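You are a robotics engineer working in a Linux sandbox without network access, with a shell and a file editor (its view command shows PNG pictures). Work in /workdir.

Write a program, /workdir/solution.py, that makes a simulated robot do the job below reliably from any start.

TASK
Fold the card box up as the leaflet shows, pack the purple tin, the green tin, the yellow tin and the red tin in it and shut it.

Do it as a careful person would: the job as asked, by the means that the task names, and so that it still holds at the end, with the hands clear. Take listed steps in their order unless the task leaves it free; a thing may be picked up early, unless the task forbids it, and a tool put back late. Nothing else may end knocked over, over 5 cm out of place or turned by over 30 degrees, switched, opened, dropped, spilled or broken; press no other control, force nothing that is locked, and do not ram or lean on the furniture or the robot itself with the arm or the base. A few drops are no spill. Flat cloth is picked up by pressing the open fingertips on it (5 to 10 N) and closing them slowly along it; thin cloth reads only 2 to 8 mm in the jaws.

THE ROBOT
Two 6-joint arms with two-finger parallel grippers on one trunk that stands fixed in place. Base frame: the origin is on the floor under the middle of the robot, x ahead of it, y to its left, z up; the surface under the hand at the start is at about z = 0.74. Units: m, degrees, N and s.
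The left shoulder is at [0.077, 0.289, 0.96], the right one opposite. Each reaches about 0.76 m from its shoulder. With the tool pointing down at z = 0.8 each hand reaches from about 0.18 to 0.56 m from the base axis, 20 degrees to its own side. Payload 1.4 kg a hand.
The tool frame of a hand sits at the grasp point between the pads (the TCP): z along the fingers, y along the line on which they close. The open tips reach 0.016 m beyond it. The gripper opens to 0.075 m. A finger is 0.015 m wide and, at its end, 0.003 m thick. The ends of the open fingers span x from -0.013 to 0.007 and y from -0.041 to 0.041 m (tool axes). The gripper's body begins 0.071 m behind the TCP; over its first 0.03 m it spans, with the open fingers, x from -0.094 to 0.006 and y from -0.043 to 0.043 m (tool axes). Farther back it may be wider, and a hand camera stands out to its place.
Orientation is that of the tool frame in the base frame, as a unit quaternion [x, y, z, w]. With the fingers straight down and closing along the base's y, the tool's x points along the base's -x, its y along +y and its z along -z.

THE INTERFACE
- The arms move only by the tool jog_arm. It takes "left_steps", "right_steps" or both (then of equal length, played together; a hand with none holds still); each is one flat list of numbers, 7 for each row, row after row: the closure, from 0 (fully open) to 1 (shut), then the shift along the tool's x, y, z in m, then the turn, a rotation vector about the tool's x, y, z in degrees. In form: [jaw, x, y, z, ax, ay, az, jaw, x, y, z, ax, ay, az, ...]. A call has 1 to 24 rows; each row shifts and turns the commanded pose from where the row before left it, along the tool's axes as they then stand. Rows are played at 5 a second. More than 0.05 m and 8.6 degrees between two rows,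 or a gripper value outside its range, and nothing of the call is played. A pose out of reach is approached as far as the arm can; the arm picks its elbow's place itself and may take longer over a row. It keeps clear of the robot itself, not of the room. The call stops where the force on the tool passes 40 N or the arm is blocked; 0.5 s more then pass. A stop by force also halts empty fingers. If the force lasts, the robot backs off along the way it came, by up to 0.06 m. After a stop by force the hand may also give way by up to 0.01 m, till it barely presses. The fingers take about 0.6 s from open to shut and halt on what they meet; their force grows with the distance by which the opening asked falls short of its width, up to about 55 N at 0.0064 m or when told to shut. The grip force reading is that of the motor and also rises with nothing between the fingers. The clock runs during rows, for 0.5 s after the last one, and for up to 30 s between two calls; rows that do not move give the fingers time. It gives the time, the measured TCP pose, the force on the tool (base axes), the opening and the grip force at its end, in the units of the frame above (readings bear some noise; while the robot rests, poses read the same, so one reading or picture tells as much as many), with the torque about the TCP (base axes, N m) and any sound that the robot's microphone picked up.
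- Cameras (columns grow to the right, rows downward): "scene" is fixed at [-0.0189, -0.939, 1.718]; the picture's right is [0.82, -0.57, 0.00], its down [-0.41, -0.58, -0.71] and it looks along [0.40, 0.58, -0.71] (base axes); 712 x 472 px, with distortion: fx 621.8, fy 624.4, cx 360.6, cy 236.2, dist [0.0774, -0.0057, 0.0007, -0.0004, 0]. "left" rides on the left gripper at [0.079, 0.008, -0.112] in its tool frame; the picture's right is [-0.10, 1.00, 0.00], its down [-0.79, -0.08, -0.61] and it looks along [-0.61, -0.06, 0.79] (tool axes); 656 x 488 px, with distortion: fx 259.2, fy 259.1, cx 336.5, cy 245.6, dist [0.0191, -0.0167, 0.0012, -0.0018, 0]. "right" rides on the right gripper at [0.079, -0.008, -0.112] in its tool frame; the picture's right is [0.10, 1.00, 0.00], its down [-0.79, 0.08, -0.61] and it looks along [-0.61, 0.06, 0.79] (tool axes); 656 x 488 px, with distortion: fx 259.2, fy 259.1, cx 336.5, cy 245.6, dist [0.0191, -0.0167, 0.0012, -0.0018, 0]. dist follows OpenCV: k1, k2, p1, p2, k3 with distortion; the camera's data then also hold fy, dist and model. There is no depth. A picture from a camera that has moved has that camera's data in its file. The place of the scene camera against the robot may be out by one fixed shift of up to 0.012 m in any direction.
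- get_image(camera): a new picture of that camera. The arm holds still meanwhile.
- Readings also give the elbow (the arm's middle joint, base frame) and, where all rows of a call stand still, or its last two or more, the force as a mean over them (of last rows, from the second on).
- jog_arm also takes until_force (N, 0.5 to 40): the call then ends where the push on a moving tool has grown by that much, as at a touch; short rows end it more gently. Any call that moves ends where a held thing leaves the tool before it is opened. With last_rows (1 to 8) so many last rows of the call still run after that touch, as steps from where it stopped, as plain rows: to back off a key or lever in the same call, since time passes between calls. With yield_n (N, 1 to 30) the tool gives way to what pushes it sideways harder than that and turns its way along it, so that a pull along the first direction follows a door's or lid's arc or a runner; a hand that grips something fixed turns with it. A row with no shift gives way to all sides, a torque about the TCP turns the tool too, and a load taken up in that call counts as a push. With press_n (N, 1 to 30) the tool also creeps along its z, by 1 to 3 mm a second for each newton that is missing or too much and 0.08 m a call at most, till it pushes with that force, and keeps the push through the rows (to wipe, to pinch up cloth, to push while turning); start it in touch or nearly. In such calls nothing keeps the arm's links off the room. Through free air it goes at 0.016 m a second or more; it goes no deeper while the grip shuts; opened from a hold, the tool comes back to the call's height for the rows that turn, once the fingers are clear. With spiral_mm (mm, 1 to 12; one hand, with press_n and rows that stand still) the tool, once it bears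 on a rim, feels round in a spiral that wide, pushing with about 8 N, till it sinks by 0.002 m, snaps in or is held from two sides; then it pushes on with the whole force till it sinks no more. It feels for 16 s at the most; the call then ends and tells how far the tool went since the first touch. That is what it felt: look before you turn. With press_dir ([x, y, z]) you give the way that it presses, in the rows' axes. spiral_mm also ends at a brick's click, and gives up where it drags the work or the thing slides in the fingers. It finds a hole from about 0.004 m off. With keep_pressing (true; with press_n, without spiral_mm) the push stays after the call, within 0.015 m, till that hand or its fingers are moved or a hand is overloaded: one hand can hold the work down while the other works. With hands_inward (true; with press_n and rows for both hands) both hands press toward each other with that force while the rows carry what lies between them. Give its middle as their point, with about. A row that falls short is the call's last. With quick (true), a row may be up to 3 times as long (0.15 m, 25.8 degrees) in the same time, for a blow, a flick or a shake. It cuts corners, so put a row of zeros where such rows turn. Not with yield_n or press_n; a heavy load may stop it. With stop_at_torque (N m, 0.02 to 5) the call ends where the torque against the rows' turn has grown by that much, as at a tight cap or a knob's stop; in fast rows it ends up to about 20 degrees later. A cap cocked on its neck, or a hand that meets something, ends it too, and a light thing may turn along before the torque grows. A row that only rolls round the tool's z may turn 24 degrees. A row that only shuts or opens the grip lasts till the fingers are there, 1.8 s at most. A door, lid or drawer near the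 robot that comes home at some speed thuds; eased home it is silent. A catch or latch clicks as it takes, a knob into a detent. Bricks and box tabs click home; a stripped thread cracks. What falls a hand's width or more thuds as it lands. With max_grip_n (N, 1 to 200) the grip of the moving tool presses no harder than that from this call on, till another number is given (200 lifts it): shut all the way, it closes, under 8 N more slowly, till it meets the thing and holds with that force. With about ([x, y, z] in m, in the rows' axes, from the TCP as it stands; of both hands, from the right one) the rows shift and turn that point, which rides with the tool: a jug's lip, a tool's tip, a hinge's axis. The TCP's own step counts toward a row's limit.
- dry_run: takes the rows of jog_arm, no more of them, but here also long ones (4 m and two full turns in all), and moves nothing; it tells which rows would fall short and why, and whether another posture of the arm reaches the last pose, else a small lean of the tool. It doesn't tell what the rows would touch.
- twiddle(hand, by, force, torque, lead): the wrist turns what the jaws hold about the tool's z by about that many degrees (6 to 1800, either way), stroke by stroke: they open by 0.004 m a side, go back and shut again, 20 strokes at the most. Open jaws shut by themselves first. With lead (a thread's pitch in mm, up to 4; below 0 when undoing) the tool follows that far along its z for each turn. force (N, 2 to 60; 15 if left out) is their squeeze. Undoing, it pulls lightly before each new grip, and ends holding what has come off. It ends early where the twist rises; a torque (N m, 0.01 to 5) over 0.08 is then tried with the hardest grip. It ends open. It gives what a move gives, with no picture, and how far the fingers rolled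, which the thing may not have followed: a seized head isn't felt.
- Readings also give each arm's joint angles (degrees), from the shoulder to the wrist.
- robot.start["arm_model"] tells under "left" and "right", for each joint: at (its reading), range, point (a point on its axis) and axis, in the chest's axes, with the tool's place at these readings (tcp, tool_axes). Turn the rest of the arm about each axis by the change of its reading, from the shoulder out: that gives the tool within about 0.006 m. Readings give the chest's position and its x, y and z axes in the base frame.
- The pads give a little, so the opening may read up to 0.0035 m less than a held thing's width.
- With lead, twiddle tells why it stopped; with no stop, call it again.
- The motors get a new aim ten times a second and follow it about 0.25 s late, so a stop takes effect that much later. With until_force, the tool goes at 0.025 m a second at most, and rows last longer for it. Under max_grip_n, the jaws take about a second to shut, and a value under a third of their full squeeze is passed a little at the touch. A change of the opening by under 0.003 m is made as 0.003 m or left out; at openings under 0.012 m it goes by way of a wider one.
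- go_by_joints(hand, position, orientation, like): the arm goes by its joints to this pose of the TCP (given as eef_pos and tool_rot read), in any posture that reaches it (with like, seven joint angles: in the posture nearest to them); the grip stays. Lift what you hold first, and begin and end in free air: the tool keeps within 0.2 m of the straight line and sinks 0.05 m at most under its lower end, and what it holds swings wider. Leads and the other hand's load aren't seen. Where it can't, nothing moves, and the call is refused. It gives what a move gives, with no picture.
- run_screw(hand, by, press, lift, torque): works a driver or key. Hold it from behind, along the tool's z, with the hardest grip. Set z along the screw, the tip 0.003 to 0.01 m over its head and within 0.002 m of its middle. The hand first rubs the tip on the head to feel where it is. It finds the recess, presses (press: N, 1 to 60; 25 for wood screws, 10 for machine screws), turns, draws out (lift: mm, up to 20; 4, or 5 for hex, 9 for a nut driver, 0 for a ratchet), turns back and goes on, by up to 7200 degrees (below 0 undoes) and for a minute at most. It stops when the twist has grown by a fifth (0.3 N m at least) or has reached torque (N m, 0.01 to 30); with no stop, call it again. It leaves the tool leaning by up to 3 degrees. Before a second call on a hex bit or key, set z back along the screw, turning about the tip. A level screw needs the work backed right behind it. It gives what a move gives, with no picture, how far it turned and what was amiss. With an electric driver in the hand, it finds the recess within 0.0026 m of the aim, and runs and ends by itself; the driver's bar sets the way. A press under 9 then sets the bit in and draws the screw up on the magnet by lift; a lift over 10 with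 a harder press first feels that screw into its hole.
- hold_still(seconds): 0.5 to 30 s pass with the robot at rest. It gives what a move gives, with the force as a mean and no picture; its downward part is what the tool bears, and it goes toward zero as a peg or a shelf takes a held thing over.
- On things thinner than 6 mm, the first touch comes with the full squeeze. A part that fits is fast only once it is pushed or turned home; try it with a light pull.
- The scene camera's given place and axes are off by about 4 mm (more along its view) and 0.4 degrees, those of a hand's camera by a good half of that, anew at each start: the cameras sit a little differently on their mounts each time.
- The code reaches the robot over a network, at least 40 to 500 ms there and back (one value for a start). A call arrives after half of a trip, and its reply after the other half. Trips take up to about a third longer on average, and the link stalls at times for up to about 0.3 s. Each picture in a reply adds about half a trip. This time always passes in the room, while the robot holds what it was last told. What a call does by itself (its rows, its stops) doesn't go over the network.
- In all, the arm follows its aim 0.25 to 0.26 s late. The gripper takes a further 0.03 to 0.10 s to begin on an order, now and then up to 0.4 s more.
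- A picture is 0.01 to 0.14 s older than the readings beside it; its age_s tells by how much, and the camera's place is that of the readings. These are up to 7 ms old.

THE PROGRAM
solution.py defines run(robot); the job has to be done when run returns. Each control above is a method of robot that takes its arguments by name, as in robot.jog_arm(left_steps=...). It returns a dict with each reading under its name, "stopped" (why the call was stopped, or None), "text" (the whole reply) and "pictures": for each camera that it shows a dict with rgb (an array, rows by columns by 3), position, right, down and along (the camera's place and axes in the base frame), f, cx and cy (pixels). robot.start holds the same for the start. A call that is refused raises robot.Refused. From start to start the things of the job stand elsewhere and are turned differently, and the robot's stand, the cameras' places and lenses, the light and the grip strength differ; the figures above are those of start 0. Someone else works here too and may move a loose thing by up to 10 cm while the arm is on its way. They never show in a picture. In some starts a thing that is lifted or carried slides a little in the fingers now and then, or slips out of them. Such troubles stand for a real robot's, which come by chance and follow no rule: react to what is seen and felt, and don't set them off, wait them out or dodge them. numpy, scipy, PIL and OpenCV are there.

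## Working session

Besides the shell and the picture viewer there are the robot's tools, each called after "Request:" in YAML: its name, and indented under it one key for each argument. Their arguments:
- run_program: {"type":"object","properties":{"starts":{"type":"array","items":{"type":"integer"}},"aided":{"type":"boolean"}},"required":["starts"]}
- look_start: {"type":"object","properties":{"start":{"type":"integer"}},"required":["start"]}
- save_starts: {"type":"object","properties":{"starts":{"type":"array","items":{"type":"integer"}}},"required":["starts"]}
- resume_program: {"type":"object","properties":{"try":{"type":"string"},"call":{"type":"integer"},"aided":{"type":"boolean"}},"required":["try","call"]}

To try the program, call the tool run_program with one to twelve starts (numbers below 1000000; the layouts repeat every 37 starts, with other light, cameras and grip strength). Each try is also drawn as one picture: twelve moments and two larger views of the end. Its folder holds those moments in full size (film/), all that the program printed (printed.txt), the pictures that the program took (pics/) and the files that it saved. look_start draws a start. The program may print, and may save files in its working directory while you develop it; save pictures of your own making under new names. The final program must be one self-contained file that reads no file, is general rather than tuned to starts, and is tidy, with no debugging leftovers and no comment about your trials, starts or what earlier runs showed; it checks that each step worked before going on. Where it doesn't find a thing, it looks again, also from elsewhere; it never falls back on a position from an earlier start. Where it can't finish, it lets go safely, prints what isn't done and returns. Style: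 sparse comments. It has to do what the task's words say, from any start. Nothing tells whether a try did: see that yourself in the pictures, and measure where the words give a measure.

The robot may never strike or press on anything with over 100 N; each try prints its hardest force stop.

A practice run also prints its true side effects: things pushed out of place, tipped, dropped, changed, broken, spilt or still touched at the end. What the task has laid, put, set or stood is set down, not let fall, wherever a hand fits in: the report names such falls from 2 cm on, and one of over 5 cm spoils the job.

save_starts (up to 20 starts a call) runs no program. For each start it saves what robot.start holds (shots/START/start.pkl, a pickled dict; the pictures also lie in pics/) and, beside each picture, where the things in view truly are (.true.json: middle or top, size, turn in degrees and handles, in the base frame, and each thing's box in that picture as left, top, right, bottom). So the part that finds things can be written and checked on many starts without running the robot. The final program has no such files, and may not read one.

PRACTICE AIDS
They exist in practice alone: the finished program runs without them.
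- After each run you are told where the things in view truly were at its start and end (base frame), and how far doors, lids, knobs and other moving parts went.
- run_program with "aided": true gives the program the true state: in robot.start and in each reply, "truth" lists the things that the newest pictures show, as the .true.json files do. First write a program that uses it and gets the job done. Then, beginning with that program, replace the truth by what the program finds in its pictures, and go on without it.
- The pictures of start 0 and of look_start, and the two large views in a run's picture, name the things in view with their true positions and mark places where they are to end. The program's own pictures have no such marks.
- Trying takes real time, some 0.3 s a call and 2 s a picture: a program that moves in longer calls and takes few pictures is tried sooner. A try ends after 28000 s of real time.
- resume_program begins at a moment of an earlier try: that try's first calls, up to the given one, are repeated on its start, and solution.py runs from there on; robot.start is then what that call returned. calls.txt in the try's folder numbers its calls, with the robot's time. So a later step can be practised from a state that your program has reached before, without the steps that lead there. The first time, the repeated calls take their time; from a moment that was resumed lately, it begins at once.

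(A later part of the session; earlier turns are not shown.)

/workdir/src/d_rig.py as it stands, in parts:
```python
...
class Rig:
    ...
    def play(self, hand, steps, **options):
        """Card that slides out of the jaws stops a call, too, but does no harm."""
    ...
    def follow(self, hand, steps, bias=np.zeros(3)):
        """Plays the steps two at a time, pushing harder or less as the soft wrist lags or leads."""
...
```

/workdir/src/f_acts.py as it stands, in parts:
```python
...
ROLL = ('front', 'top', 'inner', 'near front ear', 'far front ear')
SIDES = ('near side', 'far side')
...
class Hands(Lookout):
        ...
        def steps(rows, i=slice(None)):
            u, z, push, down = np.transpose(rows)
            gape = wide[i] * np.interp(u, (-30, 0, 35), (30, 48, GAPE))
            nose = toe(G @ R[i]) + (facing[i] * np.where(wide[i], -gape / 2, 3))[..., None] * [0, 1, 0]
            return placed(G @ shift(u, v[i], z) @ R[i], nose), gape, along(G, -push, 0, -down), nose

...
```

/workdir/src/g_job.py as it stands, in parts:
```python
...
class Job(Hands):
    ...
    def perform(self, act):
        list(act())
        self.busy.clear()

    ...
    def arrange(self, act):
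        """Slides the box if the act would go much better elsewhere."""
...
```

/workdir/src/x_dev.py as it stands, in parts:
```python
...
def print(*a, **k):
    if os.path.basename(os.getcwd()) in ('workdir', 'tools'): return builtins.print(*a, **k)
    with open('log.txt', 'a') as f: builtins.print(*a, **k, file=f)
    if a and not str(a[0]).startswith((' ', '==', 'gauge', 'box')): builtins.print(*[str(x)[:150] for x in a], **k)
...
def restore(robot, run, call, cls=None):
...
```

```bash
cd /workdir; cat src/g_job.py src/x_dev.py src/y_run.py
```

```text
SPRING, STARTED = 0.58, 19.0
HANDIEST = shift(395, 30, TABLE) @ rz(-3)
SPOTS = dict(zip(HUES, [(-37, -36), (35, -36), (-37, 27), (35, 27)]))


def unhandy(poses, wanted=HANDIEST):
    off = poses[..., :2, 3] - wanted[:2, 3]
    return norm([off[..., 0] / 200, off[..., 1] / 300, (yaw_of(poses) - yaw_of(wanted)) / 60], axis=0)


def any_angle(name, most=110):
    return {name: np.arange(-40 if name.endswith('ear') else 0, most, 1.5)}


class Job(Hands):
    """The steps in their order; each is looked at afterward and done again where needed."""

    def until(self, what, done, act, check, tries=4):
        self.doing, self.setbacks = what, 0
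        for _ in range(tries):
            if done():
                return
            print('==', what)  #d
            try:
                self.arrange(act)
                self.perform(act)
            except Trouble as trouble:
                print(f'{what}: {trouble}')
                self.setbacks += 1
                self.withdraw()
            check()
            self.checkpoint(what)  #d
        if not done():
            raise Trouble('it did not work out')

    def perform(self, act):
        list(act())
        self.busy.clear()

    def prospect(self, act, box):
        """How well the act could be done if the box lay so."""
        real, (self.box, self.merits) = (self.box, self.merits), (box, [])
        self.quiet = getattr(self, 'quiet', 0) + 1  #d
        try:
            next(act())
            return min(self.merits)
        except Unreachable:
            return -np.inf
        finally:
            self.box, self.merits = real
            self.quiet -= 1  #d

    def free_places(self):
        """Poses to which the box can slide without meeting anything, the handiest first."""
        x, y, yaw = (a[:, 0] for a in grid(np.arange(300, 480, 10), np.arange(-260, 100, 12), np.arange(-20, 21, 5)))
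        poses = shift(x, y, TABLE) @ rz(yaw)
        order = np.argsort(unhandy(poses))
        poses = poses[order[self.on_table(apply(poses[order], np.c_[PANELS['base'].outline, [0] * 4]), -12).all(-1)]]
        rim = rim_points(panel_poses(self.box, self.box.pose))[0][::2]
        solids = [(self.fixtures['leaflet'], 22)] + [(tin_solid(place), 14) for place in self.tins.values() if not self.inside(place)]
        start = apply(self.box.pose, rim)
        for solid, margin in solids:
            need = min(margin, distance(solid, start).min() - 2)
            for share in (1, 0.7, 0.4):
                poses = poses[distance(solid, start + share * (apply(poses, rim) - start)).min(-1) > (margin if share == 1 else need)]
        return poses

    def arrange(self, act):
        """Slides the box if the act would go much better elsewhere."""
        walls = [name for name in SIDES if self.box.angles[name] > 60] + ['front'] * (self.box.angles['front'] > 80)
        here = self.prospect(act, self.box)
        if here > 0.1 - 0.5 * bool(self.setbacks) or not walls:
            return
        poses, best, slide = self.free_places(), here + 0.3 - unhandy(self.box.pose), None
        for _ in range(14):
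            if len(poses) == 0 or best > 0.5 - unhandy(poses[0]):
                break
            pose, poses = poses[0], poses[unhandy(poses, poses[0]) > 0.13]
            value = min(self.prospect(act, Box(pose, self.box.angles)), 0.5) - unhandy(pose)
            if value > best:
                slides = [partial(self.carry, wall, pose) for wall in walls]
                merits = {option: self.prospect(option, self.box) for option in slides}
                if max(merits.values()) > 0:
                    best, slide = value, max(merits, key=merits.get)
        print('  arrange %.2f -> %.2f' % (here, best), slide and (slide.args[0], slide.args[1][:2, 3], round(yaw_of(slide.args[1]))))  #d
        if slide:
            self.perform(slide)
            self.inspect()

    def flap(self, name, most, wanted):
        sweeps, states = [], any_angle(name)
        if 'side' in name:
            # Hard folding bends a side's ears back.
            side, ears = (a[:, 0] for a in grid(states[name], [0, -7, -14, -22, -30]))
            states = {panel: (side if panel == name else ears)[(side > 65) | (ears == 0)] for panel in family(name)}

        def act():
            if self.box.angles[name] < 8:
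                yield from self.pry(name)
                self.box.angles[name] = STARTED
            else:
                yield from self.sweep(name, most)
                self.box.angles[name] = SPRING * (most - 10)
                sweeps.append(most)

        self.until('fold the ' + name, lambda: self.box.angles[name] >= wanted - 4 * len(sweeps), act, lambda: self.inspect(states), 7)

    def sides(self):
        """The easier one comes first, since the box can be slid by it."""
        def ease(name):
            return self.box.angles[name] + self.prospect(partial(self.sweep, name, 148), self.box.but({name: STARTED}))

        for name in sorted(SIDES, key=ease, reverse=True):
            self.flap(name, 148, 83)

    def ear(self, name):
        mosts = [152, 158, 162, 162, 162]

        def act():
            yield from self.fold_ear(name, mosts[0])
            self.box.angles[name] = 88
            del mosts[0]

        self.until('fold the ' + name, lambda: self.box.angles[name] >= 76, act, lambda: self.inspect(any_angle(name, 125)))

    def front(self):
        front, curl = (a[:, 0] for a in grid(np.r_[0, 9:70:3], np.arange(28, 130, 4)))
        front, curl = front[curl < 70 + front], curl[curl < 70 + front]
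        states = {name: np.r_[row, LATCHED[name]] for name, row in zip(ROLL, (front, 0.2 * curl, 0.8 * curl))}

        def act():
            # The ears could not be pressed down while a side leans outward.
            for side in SIDES:
                if self.box.angles[side] < 77:
                    yield from self.carry(side, self.box.pose)
                    self.box.angles[side] = 83
            yield from self.roll_front()

        self.until('fold the front wall', lambda: self.box.angles['front'] > 80, act, lambda: self.inspect(states), 5)
        self.box.angles.update(LATCHED)

    def back(self):
        def act():
            yield from self.fold_back()
            self.box.angles['back'] = 29

        self.until('fold the back wall', lambda: self.box.angles['back'] > 17, act, lambda: self.inspect(any_angle('back', 70)))

    def flat(self):
        def act():
            yield from self.press_flat()
            self.box.angles['back'] = 3

        self.until('lay the lid flat', lambda: self.box.angles['back'] < 10, act, lambda: self.inspect(any_angle('back', 70)))

    def room_for(self, colour, places, solids=()):
        others = [tin_solid(place) for other, place in self.tins.items() if other != colour]
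        return np.min([distance(solid, places + [0, 0, 10]) for solid in others + list(solids)], 0) - TIN_RADIUS

    def pack(self, colour):
        x, y = (a[:, 0] for a in grid(np.arange(-49, 50, 4), np.arange(-48, 41, 3)))
        places = apply(self.box.pose, np.c_[x, y, 0 * x + CARD])
        cost = np.hypot(x - SPOTS[colour][0], y - SPOTS[colour][1]) / 40 + np.clip(5 - self.room_for(colour, places), 0, None) / 5
        best = np.argsort(cost)[:1]
        return self.bring(colour, places[best], cost[best] / 10)

    def fetch(self, colour):
        """Stands a tin that is hard to reach on a handier part of the table."""
        x, y = (a[:, 0] for a in grid(np.arange(self.top[0, 0] + 45, self.top[1, 0] - 40, 35), self.top[1, 1] - np.arange(45, 250, 35)))
        places = np.c_[x, y, 0 * x + TABLE]
        room = self.room_for(colour, places, [self.fixtures['leaflet'], *self.box.solids().values()])
        cost = np.maximum(abs(norm((places - shoulder('left')[:3, 3])[:, :2], axis=1) - 390) - 90, 0) / 200 + np.clip(50 - room, 0, None) / 100
        cost += 20 * ((room < 15) | (norm(places - self.box.pose[:3, 3], axis=1) < 120) | (norm(places - self.tins[colour], axis=1) < 70))
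        best = np.argsort(cost)[:6]
        return self.bring(colour, places[best], cost[best])

    def tin(self, colour):
        pack, check, first = partial(self.pack, colour), partial(self.find_tin, colour), self.tins[colour]

        def fetched():
            return norm(self.tins[colour] - first) > 60 or max(self.prospect(pack, box) for box in (self.box, Box(HANDIEST, self.box.angles))) > -0.3

        def done():
            """A tin that has come down out of place may stay there if it is in no other's way."""
            place = self.tins.get(colour)
            if place is None or not self.inside(place):
                return False
            later = [SPOTS[other] for other in HUES if not self.inside(self.tins[other])]
            return self.setbacks > 2 or all(norm(apply(inv(self.box.pose), place)[:2] - spot) > 48 for spot in later)

        with suppress(Trouble):
            self.until(f'fetch the {colour} tin', fetched, partial(self.fetch, colour), check, 2)
        self.until(f'pack the {colour} tin', done, pack, lambda: done() and not self.setbacks or check(), 5)

    def lid(self):
        back, lid = (a[:, 0] for a in grid(np.arange(8, 90, 4), np.arange(0, 96, 4.5)))
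        states = dict(back=back, lid=lid, tuck=np.where(back + lid > 168, 87.0, 60))

        def act():
            yield from self.shut()
            self.box.angles.update(back=88, lid=94, tuck=85)

        self.until('shut the lid', lambda: self.box.angles['back'] + self.box.angles['lid'] > 174, act, lambda: self.inspect(states))

    def steps(self):
        ends = ('near ', 'far ')
        return ([self.sides, partial(self.flap, 'inner', 106, 32)] + [partial(self.ear, end + 'front ear') for end in ends]
                + [self.front] + [partial(self.ear, end + 'back ear') for end in ends] + [self.back, self.flat]
                + [partial(self.flap, end + 'wing', 174, 84) for end in ends] + [partial(self.flap, 'tuck', 114, 52), self.back]
                + [partial(self.tin, colour) for colour in HUES] + [self.lid])


import pickle, os, time, builtins
def print(*a, **k):
    if os.path.basename(os.getcwd()) in ('workdir', 'tools'): return builtins.print(*a, **k)
    with open('log.txt', 'a') as f: builtins.print(*a, **k, file=f)
    if a and not str(a[0]).startswith((' ', '==', 'gauge', 'box')): builtins.print(*[str(x)[:150] for x in a], **k)
NAMES = {'card box ' + k: v for k, v in {'front wall': 'front', 'wall top': 'top', 'inner wall': 'inner', 'back wall': 'back', 'lid': 'lid', 'tuck flap': 'tuck'}.items()}
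for _a, _b in (('right', 'near'), ('left', 'far')):
    for _c, _d in (('side', 'side'), ('front ear', 'front ear'), ('back ear', 'back ear'), ('lid wing', 'wing')):
        NAMES[f'card box {_a} {_c}'] = f'{_b} {_d}'
def _short(k): return ''.join(w[0] for w in k.split()) if ' ' in k else k
def _note(g, reply):
    if not hasattr(g, 'ta'): g.ta = {}; g.tbox = None; g.ttins = {}; g.shown = {}; g.ttilt = 0
    truth = reply.get('truth') or []; g.fresh = set()
    for t in truth:
        n = t['name']
        if 'now' in t:
            k = NAMES.get(n, 'tuck' if 'flap' in n else n); g.ta[k] = t['now']; g.fresh.add(k)
        elif n.endswith(' tin'): g.ttins[n[:-4]] = np.array(t['centre']) * 1000 - [0, 0, 10]
        elif n == 'card box':
            c = np.array(t['centre']) * 1000; yaw = (t['yaw']) % 360 - 180; num = den = 0
            for u in truth:
                k = NAMES.get(u['name'])
                if k in PANELS and PANELS[k].parent == 'base' and 'pivot' in u:
                    m = PANELS[k].hinge; d = np.array(u['pivot'][:2]) * 1000 - c[:2]
                    num += m[0] * d[1] - m[1] * d[0]; den += m[0] * d[0] + m[1] * d[1]
            if den > 10000 and t['tilt'] < 3: yaw = (atan(num, den) + yaw) / 2
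            g.tbox = shift(c[0], c[1], TABLE) @ rz(yaw); g.ttilt = t['tilt']; g.fresh.add('box')
_call = Rig.call
def _call2(g, name, **a):
    g.calls = getattr(g, 'calls', 0) + 1; r = _call(g, name, **a)
    if name == 'get_image': _note(g, r)
    return r
Rig.call = _call2
def _where(g, B):
    if g.tbox is None: return ''
    D = inv(B) @ getattr(g, 'gauge', np.eye(4)) @ g.tbox
    return 'd(%.0f %.0f %.1f)%s ' % (D[0, 3], D[1, 3], yaw_of(D), ('' if 'box' in g.fresh else '~') + (' t%s' % g.ttilt if g.ttilt else ''))
def _state(g, cam):
    if not getattr(g, 'aided', False): return ''
    g.call('get_image', camera=cam)
    return _where(g, g.box.pose) + ' '.join('%s=%.0f' % (_short(k), v) for k, v in g.ta.items() if k in g.fresh and abs(v - g.box.angles.get(k, 0)) > 2.5)
Rig.state = _state
def _tips(g):
    return ' '.join('%s%s F%s' % (h[0], apply(inv(g.box.pose) @ a.pose, TIP).round(), (g.box.pose[:3, :3].T @ a.force).round()) for h, a in g.arms.items())
Rig.tips = _tips
def _planned(g, what, score, cost, text):
    if not getattr(g, 'quiet', 0): print('  plan', what, '%.2f cost %.2f' % (score, cost), text)
Rig.planned = _planned
def _stopped(g, hand, steps, rows, first, reply):
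    m = re.search(r'row (\d+)', reply['stopped'] or [l for l in reply['text'].split('\n') if 'out of reach' in l][0]); arm = g.arms[hand]
    s = steps[rows[min(first + int(m[1]), len(rows)) - 1][0]] if m else steps[-1]; q = arm.loaded(arm.solve(s.pose)[0], s.force, s.point)
    import traceback
    print('  at call', g.calls, [f.name + str(f.lineno) for f in traceback.extract_stack()[-6:-2]], 'q', q.round(), 'now', arm.q.round(), 'trunk %.2f' % off_trunk(hand, q, arm.width), 'F', arm.force.round(), 'w %.0f' % arm.width)
Rig.stopped = _stopped
def _trace(g, hand, k, step, lag):
    if getattr(g, 'verbose', 0) == 3:
        a = g.arms[hand]; u, v, z = apply(inv(g.ground('front')) @ a.pose, step.point); u -= 3
        if k in g.shots: g.call('get_image', camera=OTHER[hand])
        return print('   ', k, 'R %.1f polar %.0f' % (np.hypot(u, z - 1.5), atan(z - 1.5, u)), 'lag', (g.box.pose[:3, :3].T @ lag).round(), (g.box.pose[:3, :3].T @ a.force).round(), *['%s=%.0f' % (_short(n), g.ta[n]) for n in g.watch if n in g.fresh and k in g.shots])
    if getattr(g, 'verbose', 0):
        g.call('get_image', camera=OTHER[hand] if g.verbose == 2 else hand)
        return print('   ', k, 'lag', (g.box.pose[:3, :3].T @ lag).round(), (g.box.pose[:3, :3].T @ g.arms[hand].force).round(), 'w%.0f' % g.arms[hand].width, *['%s=%.0f' % (_short(n), g.ta[n]) for n in g.watch if n in g.fresh])
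    if norm(lag) > 7 or norm(g.arms[hand].force) > 18: print('   lag', hand, k, (g.box.pose[:3, :3].T @ lag).round(), (g.box.pose[:3, :3].T @ g.arms[hand].force).round())
Rig.trace = _trace
def _record(g, kind, hand, view, fit, scans=None):
    d = dict(kind=kind, hand=hand, lens={k: v for k, v in view.lens.items() if k != 'rgb'}, jpg=cv2.imencode('.png', view.lens['rgb'])[1], pose=view.pose, top=view.top,
             free=np.packbits(np.isfinite(view.free)), box=(g.box.pose, dict(g.box.angles)), scans=scans, ta=dict(g.ta), fresh=set(g.fresh), tbox=g.tbox, gauge=getattr(g, 'gauge', np.eye(4)), ttins=dict(g.ttins), tip=apply(g.arms[hand].pose, TIP))
    if kind == 'tin':
        d['tin'] = fit; print('  tin', fit[0], '%.2f' % fit[2], (fit[1][:2, 3] - apply(d['gauge'], g.ttins[fit[0]])[:2]).round(1) if fit[0] in g.ttins else '')
    elif fit is None: print('  ' + kind, hand, 'no fit')
    else:
        names = [n for a in scans or () for n in a]; e = view.pose @ inv(fit.camera) @ fit.box.pose @ inv(g.box.pose); tip = d['tip'] - [0, 0, 25]
        ang = ' '.join('%s=%.0f%s' % (_short(k), v, '/%.0f%s' % (g.ta[k], '' if k in g.fresh else '~') if k in g.ta else '') for k, v in fit.box.angles.items() if k in names or abs(v - g.box.angles[k]) > 4 or (k in g.fresh and abs(v - g.ta[k]) > 3))
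        print('  ' + kind, '#%d' % g.calls, hand, '%d/%d' % (fit.matched.sum(), fit.seen.sum()), *['%d/%d' % (fit.matched[moved_by(a)].sum(), fit.seen[moved_by(a)].sum()) for a in scans or ()], 'fix', (apply(e, tip) - tip).round(1), _where(g, fit.box.pose) + ang)
    pickle.dump(d, open('see_%04d.pkl' % g.calls, 'wb'))
Rig.record = _record
def _checkpoint(g, name):
    d = {k: v for k, v in g.__dict__.items() if k not in ('robot', 'sightings')}
    d.update(arms={h: a.__dict__ | {'step': tuple(a.step)} for h, a in g.arms.items()}, box=g.box.__dict__, fixtures={k: tuple(v) for k, v in g.fixtures.items()})
    pickle.dump(d, open('at_%d.pkl' % g.calls, 'wb')); print('  checkpoint', g.calls, 'cpu %.0f' % time.process_time())
Rig.checkpoint = _checkpoint
def restore(robot, run, call, cls=None):
    d = pickle.load(open('/workdir/runs/%s/at_%d.pkl' % (run, call), 'rb')); cls = cls or Job
    g = cls.__new__(cls); g.__dict__.update(d); g.robot = robot; g.sightings = []
    for h in HANDS:
        a = Arm.__new__(Arm); a.__dict__.update(d['arms'][h]); g.arms[h] = a
    g.box = Box(**d['box']); g.fixtures = {k: Solid(*v) for k, v in d['fixtures'].items()} | FIXTURES
    g.setbacks = 0; g.aided = 'truth' in robot.start; g.busy = dict(g.busy) if isinstance(g.busy, dict) else {}
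    for a in g.arms.values(): a.step = Step(*getattr(a, 'step', [a.command]))
    return g
def begin(robot):
    g = Job(robot); _note(g, robot.start); g.aided = 'truth' in robot.start; g.next = 0
    g.find_blank(); g.survey(); g.look_around()
    if g.aided:
        g.gauge = g.box.pose @ inv(g.tbox)
        print('gauge', untwist(inv(g.tbox) @ g.box.pose).round(1), {k: (v - apply(g.gauge, g.ttins[k]))[:2].round().tolist() for k, v in g.tins.items() if k in g.ttins})
    print('box', g.box.pose[:2, 3].round(), '%.0f' % yaw_of(g.box.pose), 'top', g.top.round().tolist()); g.checkpoint('cal')
    return g
def why(g, hand, poses, width, force=None, point=TIP, box=None, touch=(), top=1, rise=0):
    arm = g.arms[hand]; q, slack = arm.solve(poses); pushed = q if force is None else arm.loaded(q, force, point)
    parts = {'j%d' % (j + 1): np.minimum(np.minimum(q, pushed) - LOWEST, HIGHEST - np.maximum(q, pushed))[..., j] / 8 for j in range(6)}
    parts['reach'] = np.minimum(slack, np.minimum(q, pushed)[..., 2] - FORE_BEND - 12) / 10
    c = arm.balls(q, np.broadcast_to(width, slack.shape)); need = np.minimum(0.2 * FROM_TIP, 20)
    for name, solid in (g.fixtures | {n: tin_solid(p) for n, p in g.tins.items()} | (box or g.box).solids()).items():
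        gap = distance(solid, c) - RADII
        parts[name] = (np.where(ON_FINGER, np.inf, gap / need) if name in touch else np.where(FROM_TIP > 15, gap / need, np.inf) if name == 'table' else gap / (need + 4)).min(-1)
    parts['trunk'] = (distance(BOARD, balls(hand, pushed, np.broadcast_to(width, slack.shape))) - RADII - 7).min(-1) / 12
    tot = np.min([v.min(-1) for v in parts.values()], 0)
    for i in np.argsort(-tot)[:top]:
        print('  why', hand, ' '.join('%s[%d]=%.2f' % (k, v[i].argmin(), v[i].min()) for k, v in sorted(parts.items(), key=lambda kv: kv[1][i].min())[:3]))
_rate = Rig.rate
def _rate2(g, hand, poses, width, **k):
    s = _rate(g, hand, poses, width, **k)
    if s.max() < getattr(g, 'explain', -9) and len(s) > 4 and not getattr(g, 'quiet', 0): why(g, hand, poses, width, **k)
    return s
Rig.rate = _rate2
def carry_on(g, last=99):
    try:
        for k, step in list(enumerate(g.steps()))[g.next:last]:
            g.next = k; step()
    except Trouble as t:
        print('NOT DONE', g.doing, t); g.withdraw()
    except Exception:
        import traceback; print('CRASH'); [print(l) for l in traceback.format_exc().splitlines()[-9:] if l.strip(' ~^')]


def run(robot):
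    job = Job(robot)
    try:
        for step in [job.find_blank, job.survey, job.look_around] + job.steps():
            step()
        print('The box is folded, packed and shut.')
    except (Trouble, robot.Refused) as trouble:
        print(f'Not done: {job.doing}, nor what comes after it ({trouble}).')
        if job.box is None:
            return
        job.withdraw()
    for hand in HANDS:
        with suppress(Trouble, robot.Refused):
            job.park(hand)
```

```bash
cd /workdir; cat src/d_rig.py src/b_box.py
```

```text
# Spread of what is calibrated: joint offsets, the camera's mount, the arm's foot.
CAL_SPREAD = np.r_[[3.5] * 6, [1.5] * 3, [0.23] * 3, [4] * 3, [0.57] * 3]
Step = namedtuple('Step', 'pose width force point', defaults=(None, np.zeros(3), TIP))


class Arm:
    """One arm's readings, and the model that turns them into true poses."""

    def __init__(self, hand, reply):
        self.hand, self.cal = hand, np.zeros(18)
        self.sag, self.way = np.zeros(6), np.zeros(6)
        self.read(reply)
        self.resync()
        self.step, self.gape, self.astray = Step(self.command), GAPE, False
        self.lens = reply['pictures'][hand]
        self.mount = inv(self.command) @ camera_pose(self.lens)

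    def read(self, reply):
        self.q = ik(self.hand, tool_pose(reply, self.hand))[0]
        self.force = -np.array(reply.get(self.hand + '_mean force', reply[self.hand + '_wrist_force']))
        self.width, self.posture = reply[self.hand + '_grip_width'] * 1000, reply[self.hand + '_joint angles']
        self.squeeze = reply[self.hand + '_gripper_force']  #d

    def resync(self):
        self.command, self.aim = fk(self.hand, self.q), self.q - self.sag

    def foot(self, cal):
        return shoulder(self.hand) @ twist(cal[12:]) @ inv(shoulder(self.hand))

    def true(self, q, cal=None):
        cal = self.cal if cal is None else cal
        return self.foot(cal) @ fk(self.hand, q + cal[:6])

    def camera(self, q, cal=None):
        cal = self.cal if cal is None else cal
        return self.true(q, cal) @ self.mount @ twist(cal[6:12])

    def solve(self, T):
        q, slack = ik(self.hand, inv(self.foot(self.cal)) @ T)
        return q - self.cal[:6], slack

    def balls(self, q, width):
        return apply(self.foot(self.cal), balls(self.hand, q + self.cal[:6], width))

    @property
    def strain(self):
        return ik(self.hand, self.command)[0] - self.sag - self.q

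    @property
    def links(self):
        """Joint angles with the flex that lies beyond the encoders."""
        return self.q - FLEX * (self.strain - np.clip(self.strain, -STICTION, STICTION))

    @property
    def pose(self):
        return self.true(self.links)

    @property
    def goal(self):
        return self.true(self.aim)

    def loaded(self, q, force, point):
        """The joint command under which the arm stands at q and exerts the force."""
        return q + self.sag + (1 + FLEX) * (compliance(self.hand, q, point) @ np.asarray(force, float)[..., None])[..., 0]

    def rows(self, step):
        q = self.solve(step.pose)[0]
        self.way = np.clip(self.way + (q - self.aim) / (0.5 * STICTION), -1, 1)
        self.step, self.aim, self.gape = step, q, self.gape if step.width is None else float(np.clip(step.width, 0, GAPE))
        target = fk(self.hand, self.loaded(q, step.force, step.point) + 0.7 * self.way * STICTION)
        change = untwist(inv(self.command) @ target)
        rows = []
        for left in range(1 + int(max(norm(change[:3]) / 45, norm(change[3:]) / 8.4)), 0, -1):
            change = untwist(inv(self.command) @ target) / left
            self.command = self.command @ twist(change)
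            rows.append([1 - self.gape / GAPE, *change[:3] / 1000, *change[3:]])
        return rows


def between(A, B, pace=25.0, point=TIP):
    """Poses that take a point of the tool along a straight line from A to B."""
    change = untwist(inv(A @ shift(*point)) @ B @ shift(*point))
    count = 1 + int(max(norm(change[:3]) / pace, norm(change[3:]) / 7))
    return [A @ shift(*point) @ twist(change * (i + 1) / count) @ shift(*-point) for i in range(count)]


def reach(q):
    return np.minimum(np.minimum(q - LOWEST, HIGHEST - q).min(-1) / 8, (q[..., 2] - FORE_BEND - 12) / 10)


def off_trunk(hand, q, width):
    centres, foot = balls(hand, q, width), Solid(shoulder(hand) @ shift(10, 0, -10), np.array([0, 0, 55]), 55)
    return (np.minimum(distance(BOARD, centres), np.where(FROM_TIP < 200, distance(foot, centres), np.inf)) - RADII - 7).min(-1) / 12


def apart(ours, theirs):
    """The room between each of our ways and each of theirs."""
    radii = [np.resize(RADII[BULKY], bulk.shape[2]) for bulk in (ours, theirs)]
    gaps = [[(cdist(a[k], theirs[:, k].reshape(-1, 3)) - radii[0][:, None]).min(0).reshape(len(theirs), -1) for k in (0, 1)] for a in ours]
    return ((np.array(gaps) - radii[1]).min((1, 3)) - 6) / 20


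def rows_of(conditions, rows, count):
    return {key: value[rows] if np.ndim(value) > 1 and len(value) == count else value for key, value in conditions.items()}


def merit(score, cost):
    return np.minimum(score, 1) + 0.2 * score - cost - 10 * (score < 0.1)


def shortlist(score, cost, count):
    order = np.argsort(-merit(score, np.ravel(cost)))
    return order[score[order] > 0.05][:count]


class Rig:
    """Both arms, what stands around them, and moves that keep clear of it."""

    def __init__(self, robot):
        self.robot = robot
        self.arms = {hand: Arm(hand, robot.start) for hand in HANDS}
        self.box, self.tins, self.fixtures = None, {}, dict(FIXTURES)
        self.heard, self.busy, self.laden, self.merits, self.setbacks = '', {}, set(), [], 0

    def call(self, name, **args):
        reply = getattr(self.robot, name)(**args)
        if 'left_eef_pos' in reply:
            for arm in self.arms.values():
                arm.read(reply)
        self.heard += ''.join(line for line in reply.get('text', '').splitlines() if line.startswith('heard'))
        return reply

    def play(self, hand, steps, **options):
        """Card that slides out of the jaws stops a call, too, but does no harm."""
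        arm = self.arms[hand]
        rows = [(i, row) for i, step in enumerate(steps) for row in arm.rows(step)]
        for first in range(0, len(rows), 24):
            reply = self.call('jog_arm', **{hand + '_steps': [x for _, row in rows[first:first + 24] for x in row]}, **options)
            if reply['stopped'] or 'out of reach' in reply['text']:
                print(' slid' if 'left the tool' in reply['text'] else 'STOP', hand, (reply['stopped'] or [l for l in reply['text'].split('\n') if 'out of reach' in l][0])[:20 if 'left the tool' in reply['text'] else 200])  #d
                if 'left the tool' not in reply['text']: self.stopped(hand, steps, rows, first, reply)  #d
                arm.resync()
                for each in self.arms.values():
                    each.astray = True
                slid = re.search(r'row (\d+).*left the tool', reply['stopped'] or '')
                if slid and hand not in self.laden:
                    other = self.arms[OTHER[hand]]
                    if other.step.force[2] < -8 < other.force[2]:
                        print('  slack', other.force.round())  #d
                        other.resync()
                        self.play(other.hand, [other.step] * 3)
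                    return self.play(hand, steps[rows[min(first + int(slid[1]), len(rows)) - 1][0]:], **options)
                raise Trouble(f'the {hand} arm was stopped')

    def move(self, hand, pose, width=None, force=np.zeros(3), point=TIP, pace=25.0, rest=1, **options):
        poses = between(self.arms[hand].goal, pose, pace, point)
        self.play(hand, [Step(T, width, force, point) for T in poses + [pose] * rest], **options)

    def rate(self, hand, poses, width, force=None, point=TIP, box=None, touch=(), rise=28):
        """For each row of poses, which is entered from above: 1 or more if all are in easy reach and well clear, below 0 if not possible."""
        arm = self.arms[hand]
        q, slack = arm.solve(poses)
        pushed, above = q if force is None else arm.loaded(q, force, point), arm.solve(shift(z=rise) @ poses[:, 0])[0]
        score = np.minimum(np.min([reach(q), reach(pushed), np.minimum(slack / 10, 1.5)], (0, 2)), 0.1 + reach(above))
        live = score > 0
        if live.any():
            width = np.broadcast_to(width, slack.shape)[live]
            clear = self.clearance(arm.balls(q[live], width), (box or self.box).pick((live,)), touch)
            trunk = np.minimum(off_trunk(hand, pushed[live], width).min(-1), 0.1 + off_trunk(hand, above[live], width[:, 0]))
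            score[live] = np.min([score[live], clear.min(-1), trunk], 0)
        return score

    def clearance(self, centres, box, touch):
        need = np.minimum(0.2 * FROM_TIP, 20)
        solids = self.fixtures | {name: tin_solid(place) for name, place in self.tins.items()} | box.solids()
        score = np.full(centres.shape[:-2], 1.5)
        for name, solid in solids.items():
            gap = distance(solid, centres) - RADII
            if name in touch:
                gap = np.where(ON_FINGER, np.inf, gap / need)
            elif name == 'table':
                gap = np.where(FROM_TIP > 15, gap / need, np.inf)
            else:
                gap = gap / (need + 4)
            score = np.minimum(score, gap.min(-1))
        return score

    def bulk(self, hand, poses, width, force=None, point=TIP, **_):
        """For each row of poses, the arm's larger balls where they truly are and where the robot is told to put them."""
        arm = self.arms[hand]
        q = arm.solve(poses)[0]
        told = balls(hand, q if force is None else arm.loaded(q, force, point), width)
        return np.stack([arm.balls(q, width), told], 1)[..., BULKY, :].reshape(len(poses), 2, -1, 3)

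    def room(self, hand, bulk):
        other = self.arms[OTHER[hand]]
        told = balls(other.hand, ik(other.hand, other.command)[0], other.width)
        return apart(bulk, np.array([[other.balls(other.links, other.width), told]])[..., BULKY, :])[:, 0]

    def shaken(self, cost):
        """After a setback, another of the good ways gets its turn."""
        return cost + 0.5 * bool(self.setbacks) * np.random.default_rng(self.setbacks).random(np.shape(cost))

    def choose(self, hands, poses, width, cost, what, **conditions):
        """The best of these hands and its best row of poses."""
        scores = np.array([self.rate(hand, poses, width, **conditions) for hand in hands])
        merits = merit(scores, np.ravel(self.shaken(cost)))
        best = np.unravel_index(np.argmax(merits), merits.shape)
        self.planned(what, scores[best], np.ravel(cost)[best[1]], hands[best[0]])  #d
        if scores[best] < 0.05:
            raise Unreachable('found no way to ' + what)
        self.merits.append(merits[best])
        return hands[best[0]], best[1]

    def go(self, hand, pose, width=None):
        """Goes through free air; the other hand makes way if it has to."""
        other, way = OTHER[hand], self.route(hand, pose, width)
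        if other not in self.busy and (way is None or self.room(hand, self.bulk(hand, np.array([way]), GAPE))[0] < 2):
            self.park(other)
            way = self.route(hand, pose, width)
        self.travel(hand, way, width)

    def park(self, hand):
        pose = shift(280, 330 * SIDE[hand], 960) @ DOWN
        if abs(untwist(inv(pose) @ self.arms[hand].goal)).max() > 15:
            self.travel(hand, self.route(hand, pose))

    def travel(self, hand, way, width=None):
        arm = self.arms[hand]
        if way is None:
            raise Trouble(f'found no way for the {hand} hand to move')
        self.play(hand, [Step(T, width) for T in way + way[-1:] * 2])
        if arm.astray or abs(arm.aim - arm.q).max() > 2:
            print('  astray', hand, arm.astray, (arm.aim - arm.q).round(1))  #d
            # Rows are relative, so after a stop the commanded pose is set anew.
            with suppress(self.robot.Refused):
                quaternion = Rotation.from_matrix(arm.command[:3, :3]).as_quat()
                self.call('go_by_joints', hand=hand, position=list(arm.command[:3, 3] / 1000), orientation=list(quaternion), like=list(arm.posture))
                self.play(hand, [Step(way[-1])] * 2)
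                arm.astray = False
            print('  astray', hand, arm.astray, (arm.aim - arm.q).round(1))  #d
        arm.sag = np.clip(arm.sag + 0.5 * (arm.aim - arm.q), -0.8, 0.8)

    def route(self, hand, pose, width=None):
        """The shortest clear way through raised, withdrawn and random poses, or None."""
        arm = self.arms[hand]
        width = max(arm.gape if width is None else width, arm.width)
        ends = np.array([arm.goal, pose])
        q = arm.solve(ends)[0]
        along_way, turned, x, y, z = np.random.default_rng(0).random((5, 70, 1))
        spots = arm.true(q[0] + (q[1] - q[0]) * np.clip(2 * turned[:, 0, None] - 0.5, 0, 1))
        spots[:, :3, 3] = ends[0, :3, 3] + (ends[1] - ends[0])[:3, 3] * along_way + np.c_[200 * x - 110, (260 * y - 40) * SIDE[hand], 170 * z]
        near = [shift(z=d) @ ends for d in (30, 70, 130)] + [ends @ shift(z=-d) for d in (30, 70)]
        nodes = np.vstack([q, arm.solve(np.concatenate(near + [spots]))[0]])

        def margins(q):
            true = arm.balls(q, width)
            room = self.room(hand, np.stack([true, balls(hand, q, width)], 1)[..., BULKY, :])
            return np.min([reach(q), self.clearance(true, self.box, ()), off_trunk(hand, q, width), room - 0.2], 0)

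        def span(a, b):
            return norm((a - b) * [7, 7, 6, 3, 3, 2], axis=-1)

        scores = margins(nodes)
        wanted = np.minimum(scores[:2], 0.8) - 0.1
        nodes = nodes[(scores > 0.5) | (np.arange(len(nodes)) < 2) | ((np.arange(len(nodes)) < 12) & (scores > wanted.min()))]
        cost, worst = span(nodes[:, None], nodes) + 40, {}
        for _ in range(80):
            before = dijkstra(cost, indices=1, return_predecessors=True)[1]
            path = [0]
            while path[-1] != 1:
                path.append(before[path[-1]])
            legs = [tuple(sorted(leg)) for leg in zip(path, path[1:])]
            if all(leg in worst for leg in legs):
                break
            for a, b in set(legs) - set(worst):
                q = np.linspace(nodes[a], nodes[b], 3 + int(span(nodes[a], nodes[b]) / 18))
                need = np.minimum(0.8, (wanted + span(q[:, None], nodes[:2]) / 150).min(1))
                lack = np.maximum(need - margins(q), 0)
                worst[a, b] = lack.max()
                cost[a, b] = cost[b, a] = cost[a, b] + 3000 * lack.max() ** 2 + 100 * lack.sum()
        lack = max(worst.get(leg, 9) for leg in legs)
        if lack > 0.2: print('  route', hand, 'lack %.2f' % lack, wanted.round(2))  #d
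        if lack > 0.6:
            return None
        way = []
        for a, b in zip(nodes[path], nodes[path[1:]]):
            way += list(arm.true(np.linspace(a, b, 1 + len(between(arm.true(a), arm.true(b), 35)))[1:]))
        return way

    def land(self, hand, pose, point=TIP):
        """Lowers the hand till it touches; tells how much higher than in the pose that was."""
        arm = self.arms[hand]
        self.move(hand, shift(z=7) @ pose, pace=7, rest=2)
        free, sag = arm.force[2], apply(arm.pose, point)[2] - apply(pose, point)[2] - 7
        for height in (3.5, 1.5, -0.5, -2.5, -5, -8, -12, -16):
            self.move(hand, shift(z=height) @ pose, rest=2)
            found = apply(arm.pose, point)[2] - apply(pose, point)[2]
            # A leaning tool gives way before much force shows.
            if arm.force[2] < free - 3.5 or found - height > max(sag, 0) + 4.5:
                print('  land', hand, height, 'F %.1f -> %.1f' % (free, arm.force[2]), (apply(arm.pose, point) - apply(pose, point)).round(1), 'sag %.1f' % sag)  #d
                return found
        raise Trouble(f'the {hand} hand felt nothing under it')

    def follow(self, hand, steps, bias=np.zeros(3)):
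        """Plays the steps two at a time, pushing harder or less as the soft wrist lags or leads."""
        arm = self.arms[hand]
        for k in range(0, len(steps), 2):
            part = [step._replace(force=step.force + bias) for step in steps[k:k + 2]]
            self.play(hand, part + part[-1:])
            lag = apply(part[-1].pose, part[-1].point) - apply(arm.pose, part[-1].point)
            bias = np.clip(bias + 0.15 * lag, -5, 5)
            self.trace(hand, k, part[-1], lag)  #d
            if norm(lag) > 20:
                raise Trouble(f'the {hand} hand is held up')
        return bias

    def withdraw(self):
        """Takes both hands off whatever they touch."""
        for hand in sorted(HANDS, key=lambda hand: self.busy.get(hand) == 'holds'):
            arm = self.arms[hand]
            self.busy.pop(hand, None)
            with suppress(Trouble):
                self.play(hand, [Step(arm.pose, arm.width + 12)] * 3, max_grip_n=200)
                ways = shift(0, np.array([0, 0, 0, 0, 15]) * SIDE[hand], np.array([40, 40, 20, 0, 25])) @ arm.pose @ shift(z=np.array([-20, 0, -30, -45, 0]))
                score = np.minimum(self.rate(hand, ways[:, None], arm.gape, rise=0), self.room(hand, self.bulk(hand, ways[:, None], arm.gape)))
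                self.move(hand, ways[np.argmax(np.minimum(score, 0.5))], pace=12)


# The blank lying flat: origin under the middle of the base, y toward the front wall, card from z = 0 to 3.

Panel = namedtuple('Panel', 'parent hinge heading outline')
CARD, WALL, TIN_RADIUS, TIN_HEIGHT, LEAFLET_LEAN = 3.0, 86.5, 27.5, 20.0, 19.0


def mirrored(half):
    return half + [(-x, y) for x, y in reversed(half)]


def blank():
    panels = {
        'base': Panel(None, (0, 0), 0, mirrored([(86.5, -86.5), (86.5, 86.5)])),
        'front': Panel('base', (0, 86.5), 90, mirrored([(88, 86.5), (88, 137.5)])),
        'top': Panel('front', (0, 137.5), 90, mirrored([(83, 137.5), (83, 144.4)])),
        'inner': Panel('top', (0, 144.4), 90, mirrored([(82, 144.4), (80.5, 194.5)])),
        'back': Panel('base', (0, -86.5), -90, mirrored([(88, -137.7), (88, -86.5)])),
        'lid': Panel('back', (0, -137.7), -90, mirrored([(81.7, -301), (81.7, -137.7)])),
        'tuck': Panel('lid', (0, -301), -90, mirrored([(65, -344.5), (76, -301)]))}
    ear = [(89.5, 83.2), (135.7, 83.2), (135.7, 124), (125.5, 143.4), (89.5, 143.4)]
    wing = [(81.7, -294.5), (124.3, -279.5), (124.3, -191), (120, -183), (113, -170), (104, -159), (93, -149), (81.7, -144)]
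    for s, end in ((-1, 'near '), (1, 'far ')):
        heading = 90 - 90 * s
        for name, parent, hinge, out, outline in (
                ('side', 'base', (86.5, 0), heading, [(86.5, -83.5), (137.7, -83.5), (137.7, 83.5), (86.5, 83.5)]),
                ('front ear', end + 'side', (112.6, 83.2), 90, ear),
                ('back ear', end + 'side', (112.6, -83.2), -90, [(x, -y) for x, y in reversed(ear)]),
                ('wing', 'lid', (81.7, -235), heading, wing)):
            panels[end + name] = Panel(parent, (s * hinge[0], hinge[1]), out, [(s * x, y) for x, y in outline[::s]])
    return panels


PANELS = blank()
CREASES = {name: shift(*p.hinge, CARD / 2) @ rz(p.heading) for name, p in PANELS.items()}
LENGTHS = {name: apply(inv(CREASES[name]), np.c_[p.outline, np.zeros(len(p.outline))])[:, 0].max() for name, p in PANELS.items()}
Solid = namedtuple('Solid', 'pose half rounding')


def family(*names):
    """These panels and all that hang on them."""
    children = [name for name, panel in PANELS.items() if panel.parent in names]
    return names + (family(*children) if children else ())


class Box:
    def __init__(self, pose, angles=None):
        self.pose = pose
        self.angles = {name: 0.0 for name in PANELS} | (angles or {})

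    def but(self, angles):
        return Box(self.pose, self.angles | angles)

    def pick(self, index):
        """Of angles that differ between ways and along them, the indexed part."""
        return Box(self.pose, {name: np.atleast_2d(a)[index if len(np.atleast_2d(a)) > 1 else (slice(None),) + index[1:]] if np.ndim(a) else a
                               for name, a in self.angles.items()})

    def panel(self, name):
        """Takes a panel's points from the flat blank to where they are now."""
        if name is None:
            return self.pose
        return self.crease(name) @ ry(-np.asarray(self.angles[name])) @ inv(CREASES[name])

    def crease(self, name):
        """On the crease: x outward in the plane of the panel it hangs on, z to the side that it folds to."""
        return self.panel(PANELS[name].parent) @ CREASES[name]

    def solids(self):
        out = {}
        for name, panel in PANELS.items():
            low, high = np.min(panel.outline, 0), np.max(panel.outline, 0)
            out[name] = Solid(self.panel(name) @ shift(*(low + high) / 2, CARD / 2), np.r_[high - low, CARD] / 2, 0)
        return out


def distance(solid, points):
    d = np.abs(apply(inv(solid.pose), points)) - solid.half
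    across = np.hypot(np.maximum(d[..., 0], 0), np.maximum(d[..., 1], 0)) - solid.rounding
    return np.hypot(np.maximum(across, 0), np.maximum(d[..., 2], 0)) + np.minimum(np.maximum(across, d[..., 2]), 0)


def tin_solid(place):
    return Solid(shift(*place[:2], place[2] + TIN_HEIGHT / 2), np.array([0, 0, TIN_HEIGHT / 2]), TIN_RADIUS)


def leaflet_solid(foot):
    return Solid(foot @ ry(LEAFLET_LEAN) @ shift(40, 0, 140), np.array([40, 230, 141]), 0)


def wall_solid(y):
    """Keeps the arm from what stands beyond the table's right end."""
    return Solid(shift(370, y - 200, 1000), np.array([600, 200, 500]), 0)


BOARD = Solid(shift(0, 0, 858), np.array([165, 480, 40]), 0)
FIXTURES = {'table': Solid(shift(400, 0, TABLE - 100), np.array([2000, 2000, 100]), 0), 'board': BOARD._replace(half=BOARD.half - [20, 0, 0])}
```

```bash
cd /workdir; cat runs/095_start15/log.txt | cut -c1-220 | head -90
```

```text
  arrange -0.03 -> -0.05 ('near side', array([ 400., -104.]), 0)
  plan slide the box 1.50 cost 0.00 left
  look #406 left 77/92 fix [1.  2.  0.9] d(0 1 -0.1) 
  inspect #413 left 206/219 fix [ 8.  -5.4  1.4] d(1 -1 0.3) 
  plan press the tabs home 0.44 cost 0.72 work 1.12 hold 1.08 gap 0.44
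  plan fold the front wall 1.04 cost 0.28 work 1.04 hold 1.37 gap 1.43
  v [35] facing [-1] cant [0] [-34]
  look #415 left 175/225 fix [-2.1  0.6  0.3] d(3 -2 0.3) 
  land right -5 F -1.1 -> -7.5 [-1.3  1.6  0. ] sag 1.2
  hold right [-21. -65.   4.] tilt 0 [ -2.  -1. -24.]
    0 R 74.2 polar 6 lag [-2.  5. -4.] [ 2. -2. -2.]
    2 R 69.2 polar 6 lag [-3.  6. -4.] [ 1. -2. -2.]
    4 R 56.4 polar 8 lag [-1.  6. -4.] [ 3. -4. -2.]
    6 R 56.0 polar 13 lag [-0.  2.  3.] [-2. -2.  3.]
    8 R 57.1 polar 23 lag [0. 0. 4.] [-0. -3.  4.] front=18 top=5 inner=45 nfe=80 ffe=88 ns=84 fs=80
    10 R 58.1 polar 36 lag [ 0. -2.  4.] [-1. -3.  3.]
    12 R 59.5 polar 53 lag [-0. -1.  1.] [-2. -3.  2.] front=47 top=4 inner=45 nfe=80 ffe=88 ns=83 fs=80
    14 R 64.4 polar 66 lag [ 2. -2.  1.] [-2. -3.  1.]
    16 R 68.6 polar 77 lag [ 2. -2.  2.] [ 0. -3.  2.] front=65 top=4 inner=46 nfe=84 ffe=88 ns=81 fs=80
    18 R 70.8 polar 83 lag [ 2. -4.  2.] [ 1. -2. -1.]
    20 R 71.9 polar 92 lag [ 2. -1.  1.] [ 1. -3. -2.] front=77 top=4 inner=51 nfe=87 ffe=88 ns=80 fs=80
    22 R 72.4 polar 99 lag [ 1.  1. -1.] [ 2. -2. -3.] front=83 top=4 inner=53 nfe=88 ffe=88 ns=80 fs=80
    24 R 72.6 polar 107 lag [ 1.  4. -2.] [ 3. -3. -4.] front=90 top=5 inner=55 nfe=90 ffe=90 ns=80 fs=80
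    26 R 66.5 polar 114 lag [ 2.  0. -1.] [ 3. -5. -6.] front=93 top=12 inner=74 nfe=107 ffe=106 ns=80 fs=79
    28 R 70.2 polar 122 lag [ 1.  5. -9.] [  1.  -8. -14.] front=93 top=14 inner=77 nfe=110 ffe=109 ns=80 fs=80
    30 R 73.0 polar 123 lag [  1.   8. -21.] [ -0. -10. -25.] front=93 top=18 inner=75 nfe=111 ffe=110 ns=81 fs=80
the left hand is held up
```

```bash
cd /workdir
tools/e <<'E'
cut('f','ROLLING = np.array','# The back wall\'s and the lid','''ROLLING = np.array([(0, 0, 0, 38, 0, 34, 0, 0), (0, 0, 0, 38, 0, 40, 2, 1), (4, 4, 52, 38, 0, 50, 5, 2.6), (26, 4, 52, 38, 0, 50, 5.2, 2),
                    (54, 4, 52, 38, 0, 49, 4.8, 0.3), (80, 4, 52, 38, 0, 48, 4.3, -1.5), (86, 4, 54, 38, 24, 30, 4, -1.3),
                    (87, 5, 60, 36, 44, 11, 3.2, -1.7), (88, 9, 72, 21, 43, 12, 1.8, -4), (88, 13, 89, 5, 40, 14, 0.8, -6),
                    (89, 24, 105, 0, 31, 15, 0.8, -7), (90, 45, 115, 0, 19, 16, 1, -4), (90, 58, 118, 0, 15, 10, 0, 0)], float)
''')
sub('f','''        self.follow(hand, steps)
        self.play(hand, [steps[-1]._replace(width=0)] * 5''','''        # Pushed too far in, the wall would swing the ears into the inner wall's way.
        self.follow(hand, steps[18:], self.follow(hand, steps[:18]), np.array([0, 0, 0.15]))
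        self.play(hand, [steps[-1]._replace(width=0)] * 5''')
sub('d','def follow(self, hand, steps, bias=np.zeros(3)):','def follow(self, hand, steps, bias=np.zeros(3), gain=0.15):')
sub('d','bias + 0.15 * lag','bias + gain * lag')
E
cat tmp/r.py; cat tools/mk.sh; cat tools/br.sh
```

```text
def run(robot):
    g = restore(robot, '094_start15', 403)
    g.arrange(g.roll_front)
    g.verbose = 3; g.shots = (8, 12, 16, 20, 22, 24, 26, 28, 30, 32); g.watch = ROLL + SIDES
    try: g.perform(g.roll_front)
    except Trouble as t: print(t)
#!/bin/bash
cd /workdir; cat src/[a-w]_*.py src/x_dev.py "$@" > solution.py; python3 -m py_compile solution.py
#!/bin/bash
# tools/br.sh RUN: one line per act
grep -v "^  cal \|^  seek\|^  edge\|checkpoint\|^  astray\|^  lag\|^   lag\|^  plan\|^  v \|^  tilt\|^  hold\|^  land\|^  roll \|^  why\|^  held\|^  ready\|^  push \|^  off\|^  down l\|^gauge\|^ slid" /workdir/runs/$1/log.txt | sed 's/  */ /g; s/\[ /[/g; s/\. / /g; s/\.\]/]/g; s/== fold the/==/; s/inspect/I/; s/ fix \[[^]]*\]//; s/ d([^)]*)~\?//; s/ left / l /; s/ right / r /' | grep -v "^ look #" | sed -n "/${2:-.}/,\$p" | cut -c1-${3:-95} | awk '/^==/ {printf "\n%s", $0; next} {printf " |%s", $0}'; echo
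```

```bash
cd /workdir; cat > tmp/r.py <<'E'
def run(robot):
    g = restore(robot, '094_start15', 403)
    g.arrange(g.roll_front)
    g.verbose = 3; g.shots = (16, 20, 24, 26, 28, 30, 32, 34, 36, 40, 44); g.watch = ROLL + SIDES
    try: g.perform(g.roll_front)
    except Trouble as t: print(t)
E
tools/mk.sh tmp/r.py
```

```text
(no output)
```

Request:
resume_program:
  try: "094_start15"
  call: 403
  aided: true

```text
start 15: the program ran to its end; ended at 952 s after 79 calls; force stops 0; side effects: none; picture: runs/096_start15/film.png
truly, at the start (base frame, m): card box middle [0.5, -0.054, 0.741], turned 179.0 degrees; purple tin middle [0.346, 0.116, 0.75], turned 6.0 degrees; card box inside top [0.5, -0.055, 0.743], turned 179.0 degrees; green tin middle [0.472, 0.21, 0.75], turned -113.0 degrees; yellow tin middle [0.314, 0.211, 0.75], turned -19.0 degrees; red tin middle [0.602, 0.204, 0.75], turned -91.0 degrees; card box right side middle [0.388, -0.051, 0.741], turned to 0.0 degrees (shut 90.0, open 0.0); card box right back ear middle [0.386, -0.163, 0.741], turned to 0.0 degrees (shut 90.0, open 0.0); card box right front ear middle [0.39, 0.061, 0.741], turned to -0.0 degrees (shut 90.0, open 0.0); card box inner wall middle [0.503, 0.116, 0.741], turned to -0.0 degrees (shut 90.0, open 0.0); card box wall top middle [0.503, 0.087, 0.741], turned to -0.0 degrees (shut 90.0, open 0.0); card box front wall middle [0.502, 0.059, 0.741], turned to -0.0 degrees (shut 90.0, open 0.0); card box right lid wing middle [0.393, -0.274, 0.741], turned to 0.0 degrees (shut 90.0, open 0.0); card box back wall middle [0.497, -0.166, 0.741], turned to -0.0 degrees (shut 90.0, open 0.0); card box left front ear middle [0.614, 0.056, 0.741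], turned to -0.0 degrees (shut 90.0, open 0.0); card box lid middle [0.495, -0.273, 0.741], turned to 0.0 degrees (shut 90.0, open 0.0)
truly, at the end (base frame, m): card box middle [0.412, -0.109, 0.742], turned 178.0 degrees; purple tin middle [0.346, 0.116, 0.75], turned 6.0 degrees; card box inside top [0.412, -0.11, 0.743], turned 178.0 degrees; green tin middle [0.472, 0.21, 0.75], turned -113.0 degrees; yellow tin middle [0.314, 0.211, 0.75], turned -19.0 degrees; red tin middle [0.602, 0.204, 0.75], turned -91.0 degrees; card box wall top middle [0.414, -0.025, 0.793], turned to 89.6 degrees (shut 90.0, open 0.0); card box right front ear middle [0.357, -0.023, 0.767], turned to 89.6 degrees (shut 90.0, open 0.0); card box left front ear middle [0.472, -0.027, 0.767], turned to 89.6 degrees (shut 90.0, open 0.0); card box front wall middle [0.415, -0.022, 0.767], turned to 89.4 degrees (shut 90.0, open 0.0); card box inner wall middle [0.414, -0.029, 0.767], turned to 89.6 degrees (shut 90.0, open 0.0); card box left side middle [0.499, -0.111, 0.767], turned to 89.4 degrees (shut 90.0, open 0.0); card box right side middle [0.325, -0.106, 0.767], turned to 89.4 degrees (shut 90.0, open 0.0); card box left back ear middle [0.496, -0.223, 0.767], turned to -1.1 degrees (shut 90.0, open 0.0); card box right back ear middle [0.32, -0.218, 0.767], turned to -2.6 degrees (shut 90.0, open 0.0); card box back wall middle [0.408, -0.221, 0.742], turned to -0.0 degrees (shut 90.0, open 0.0)
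truly, parts that move: card box right side turns from 90 (shut) to 0 (open) degrees: 0 at the start, 0 to 89.4 on the way, 89.4 at the end; card box right back ear turns from 90 (shut) to 0 (open) degrees: 0 at the start, -2.6 to 0 on the way, -2.6 at the end; card box right front ear turns from 90 (shut) to 0 (open) degrees: -0 at the start, -0 to 91.4 on the way, 89.6 at the end; card box inner wall turns from 90 (shut) to 0 (open) degrees: -0 at the start, -0 to 121.7 on the way, 89.6 at the end; card box wall top turns from 90 (shut) to 0 (open) degrees: -0 at the start, -0 to 90.9 on the way, 89.6 at the end; card box front wall turns from 90 (shut) to 0 (open) degrees: -0 at the start, -0 to 90.6 on the way, 89.4 at the end; card box right lid wing turns from 90 (shut) to 0 (open) degrees: 0 at the start, 0 to 0.1 on the way, 0.1 at the end; card box back wall turns from 90 (shut) to 0 (open) degrees: -0 at the start, -0.9 to 0.8 on the way, -0 at the end
```

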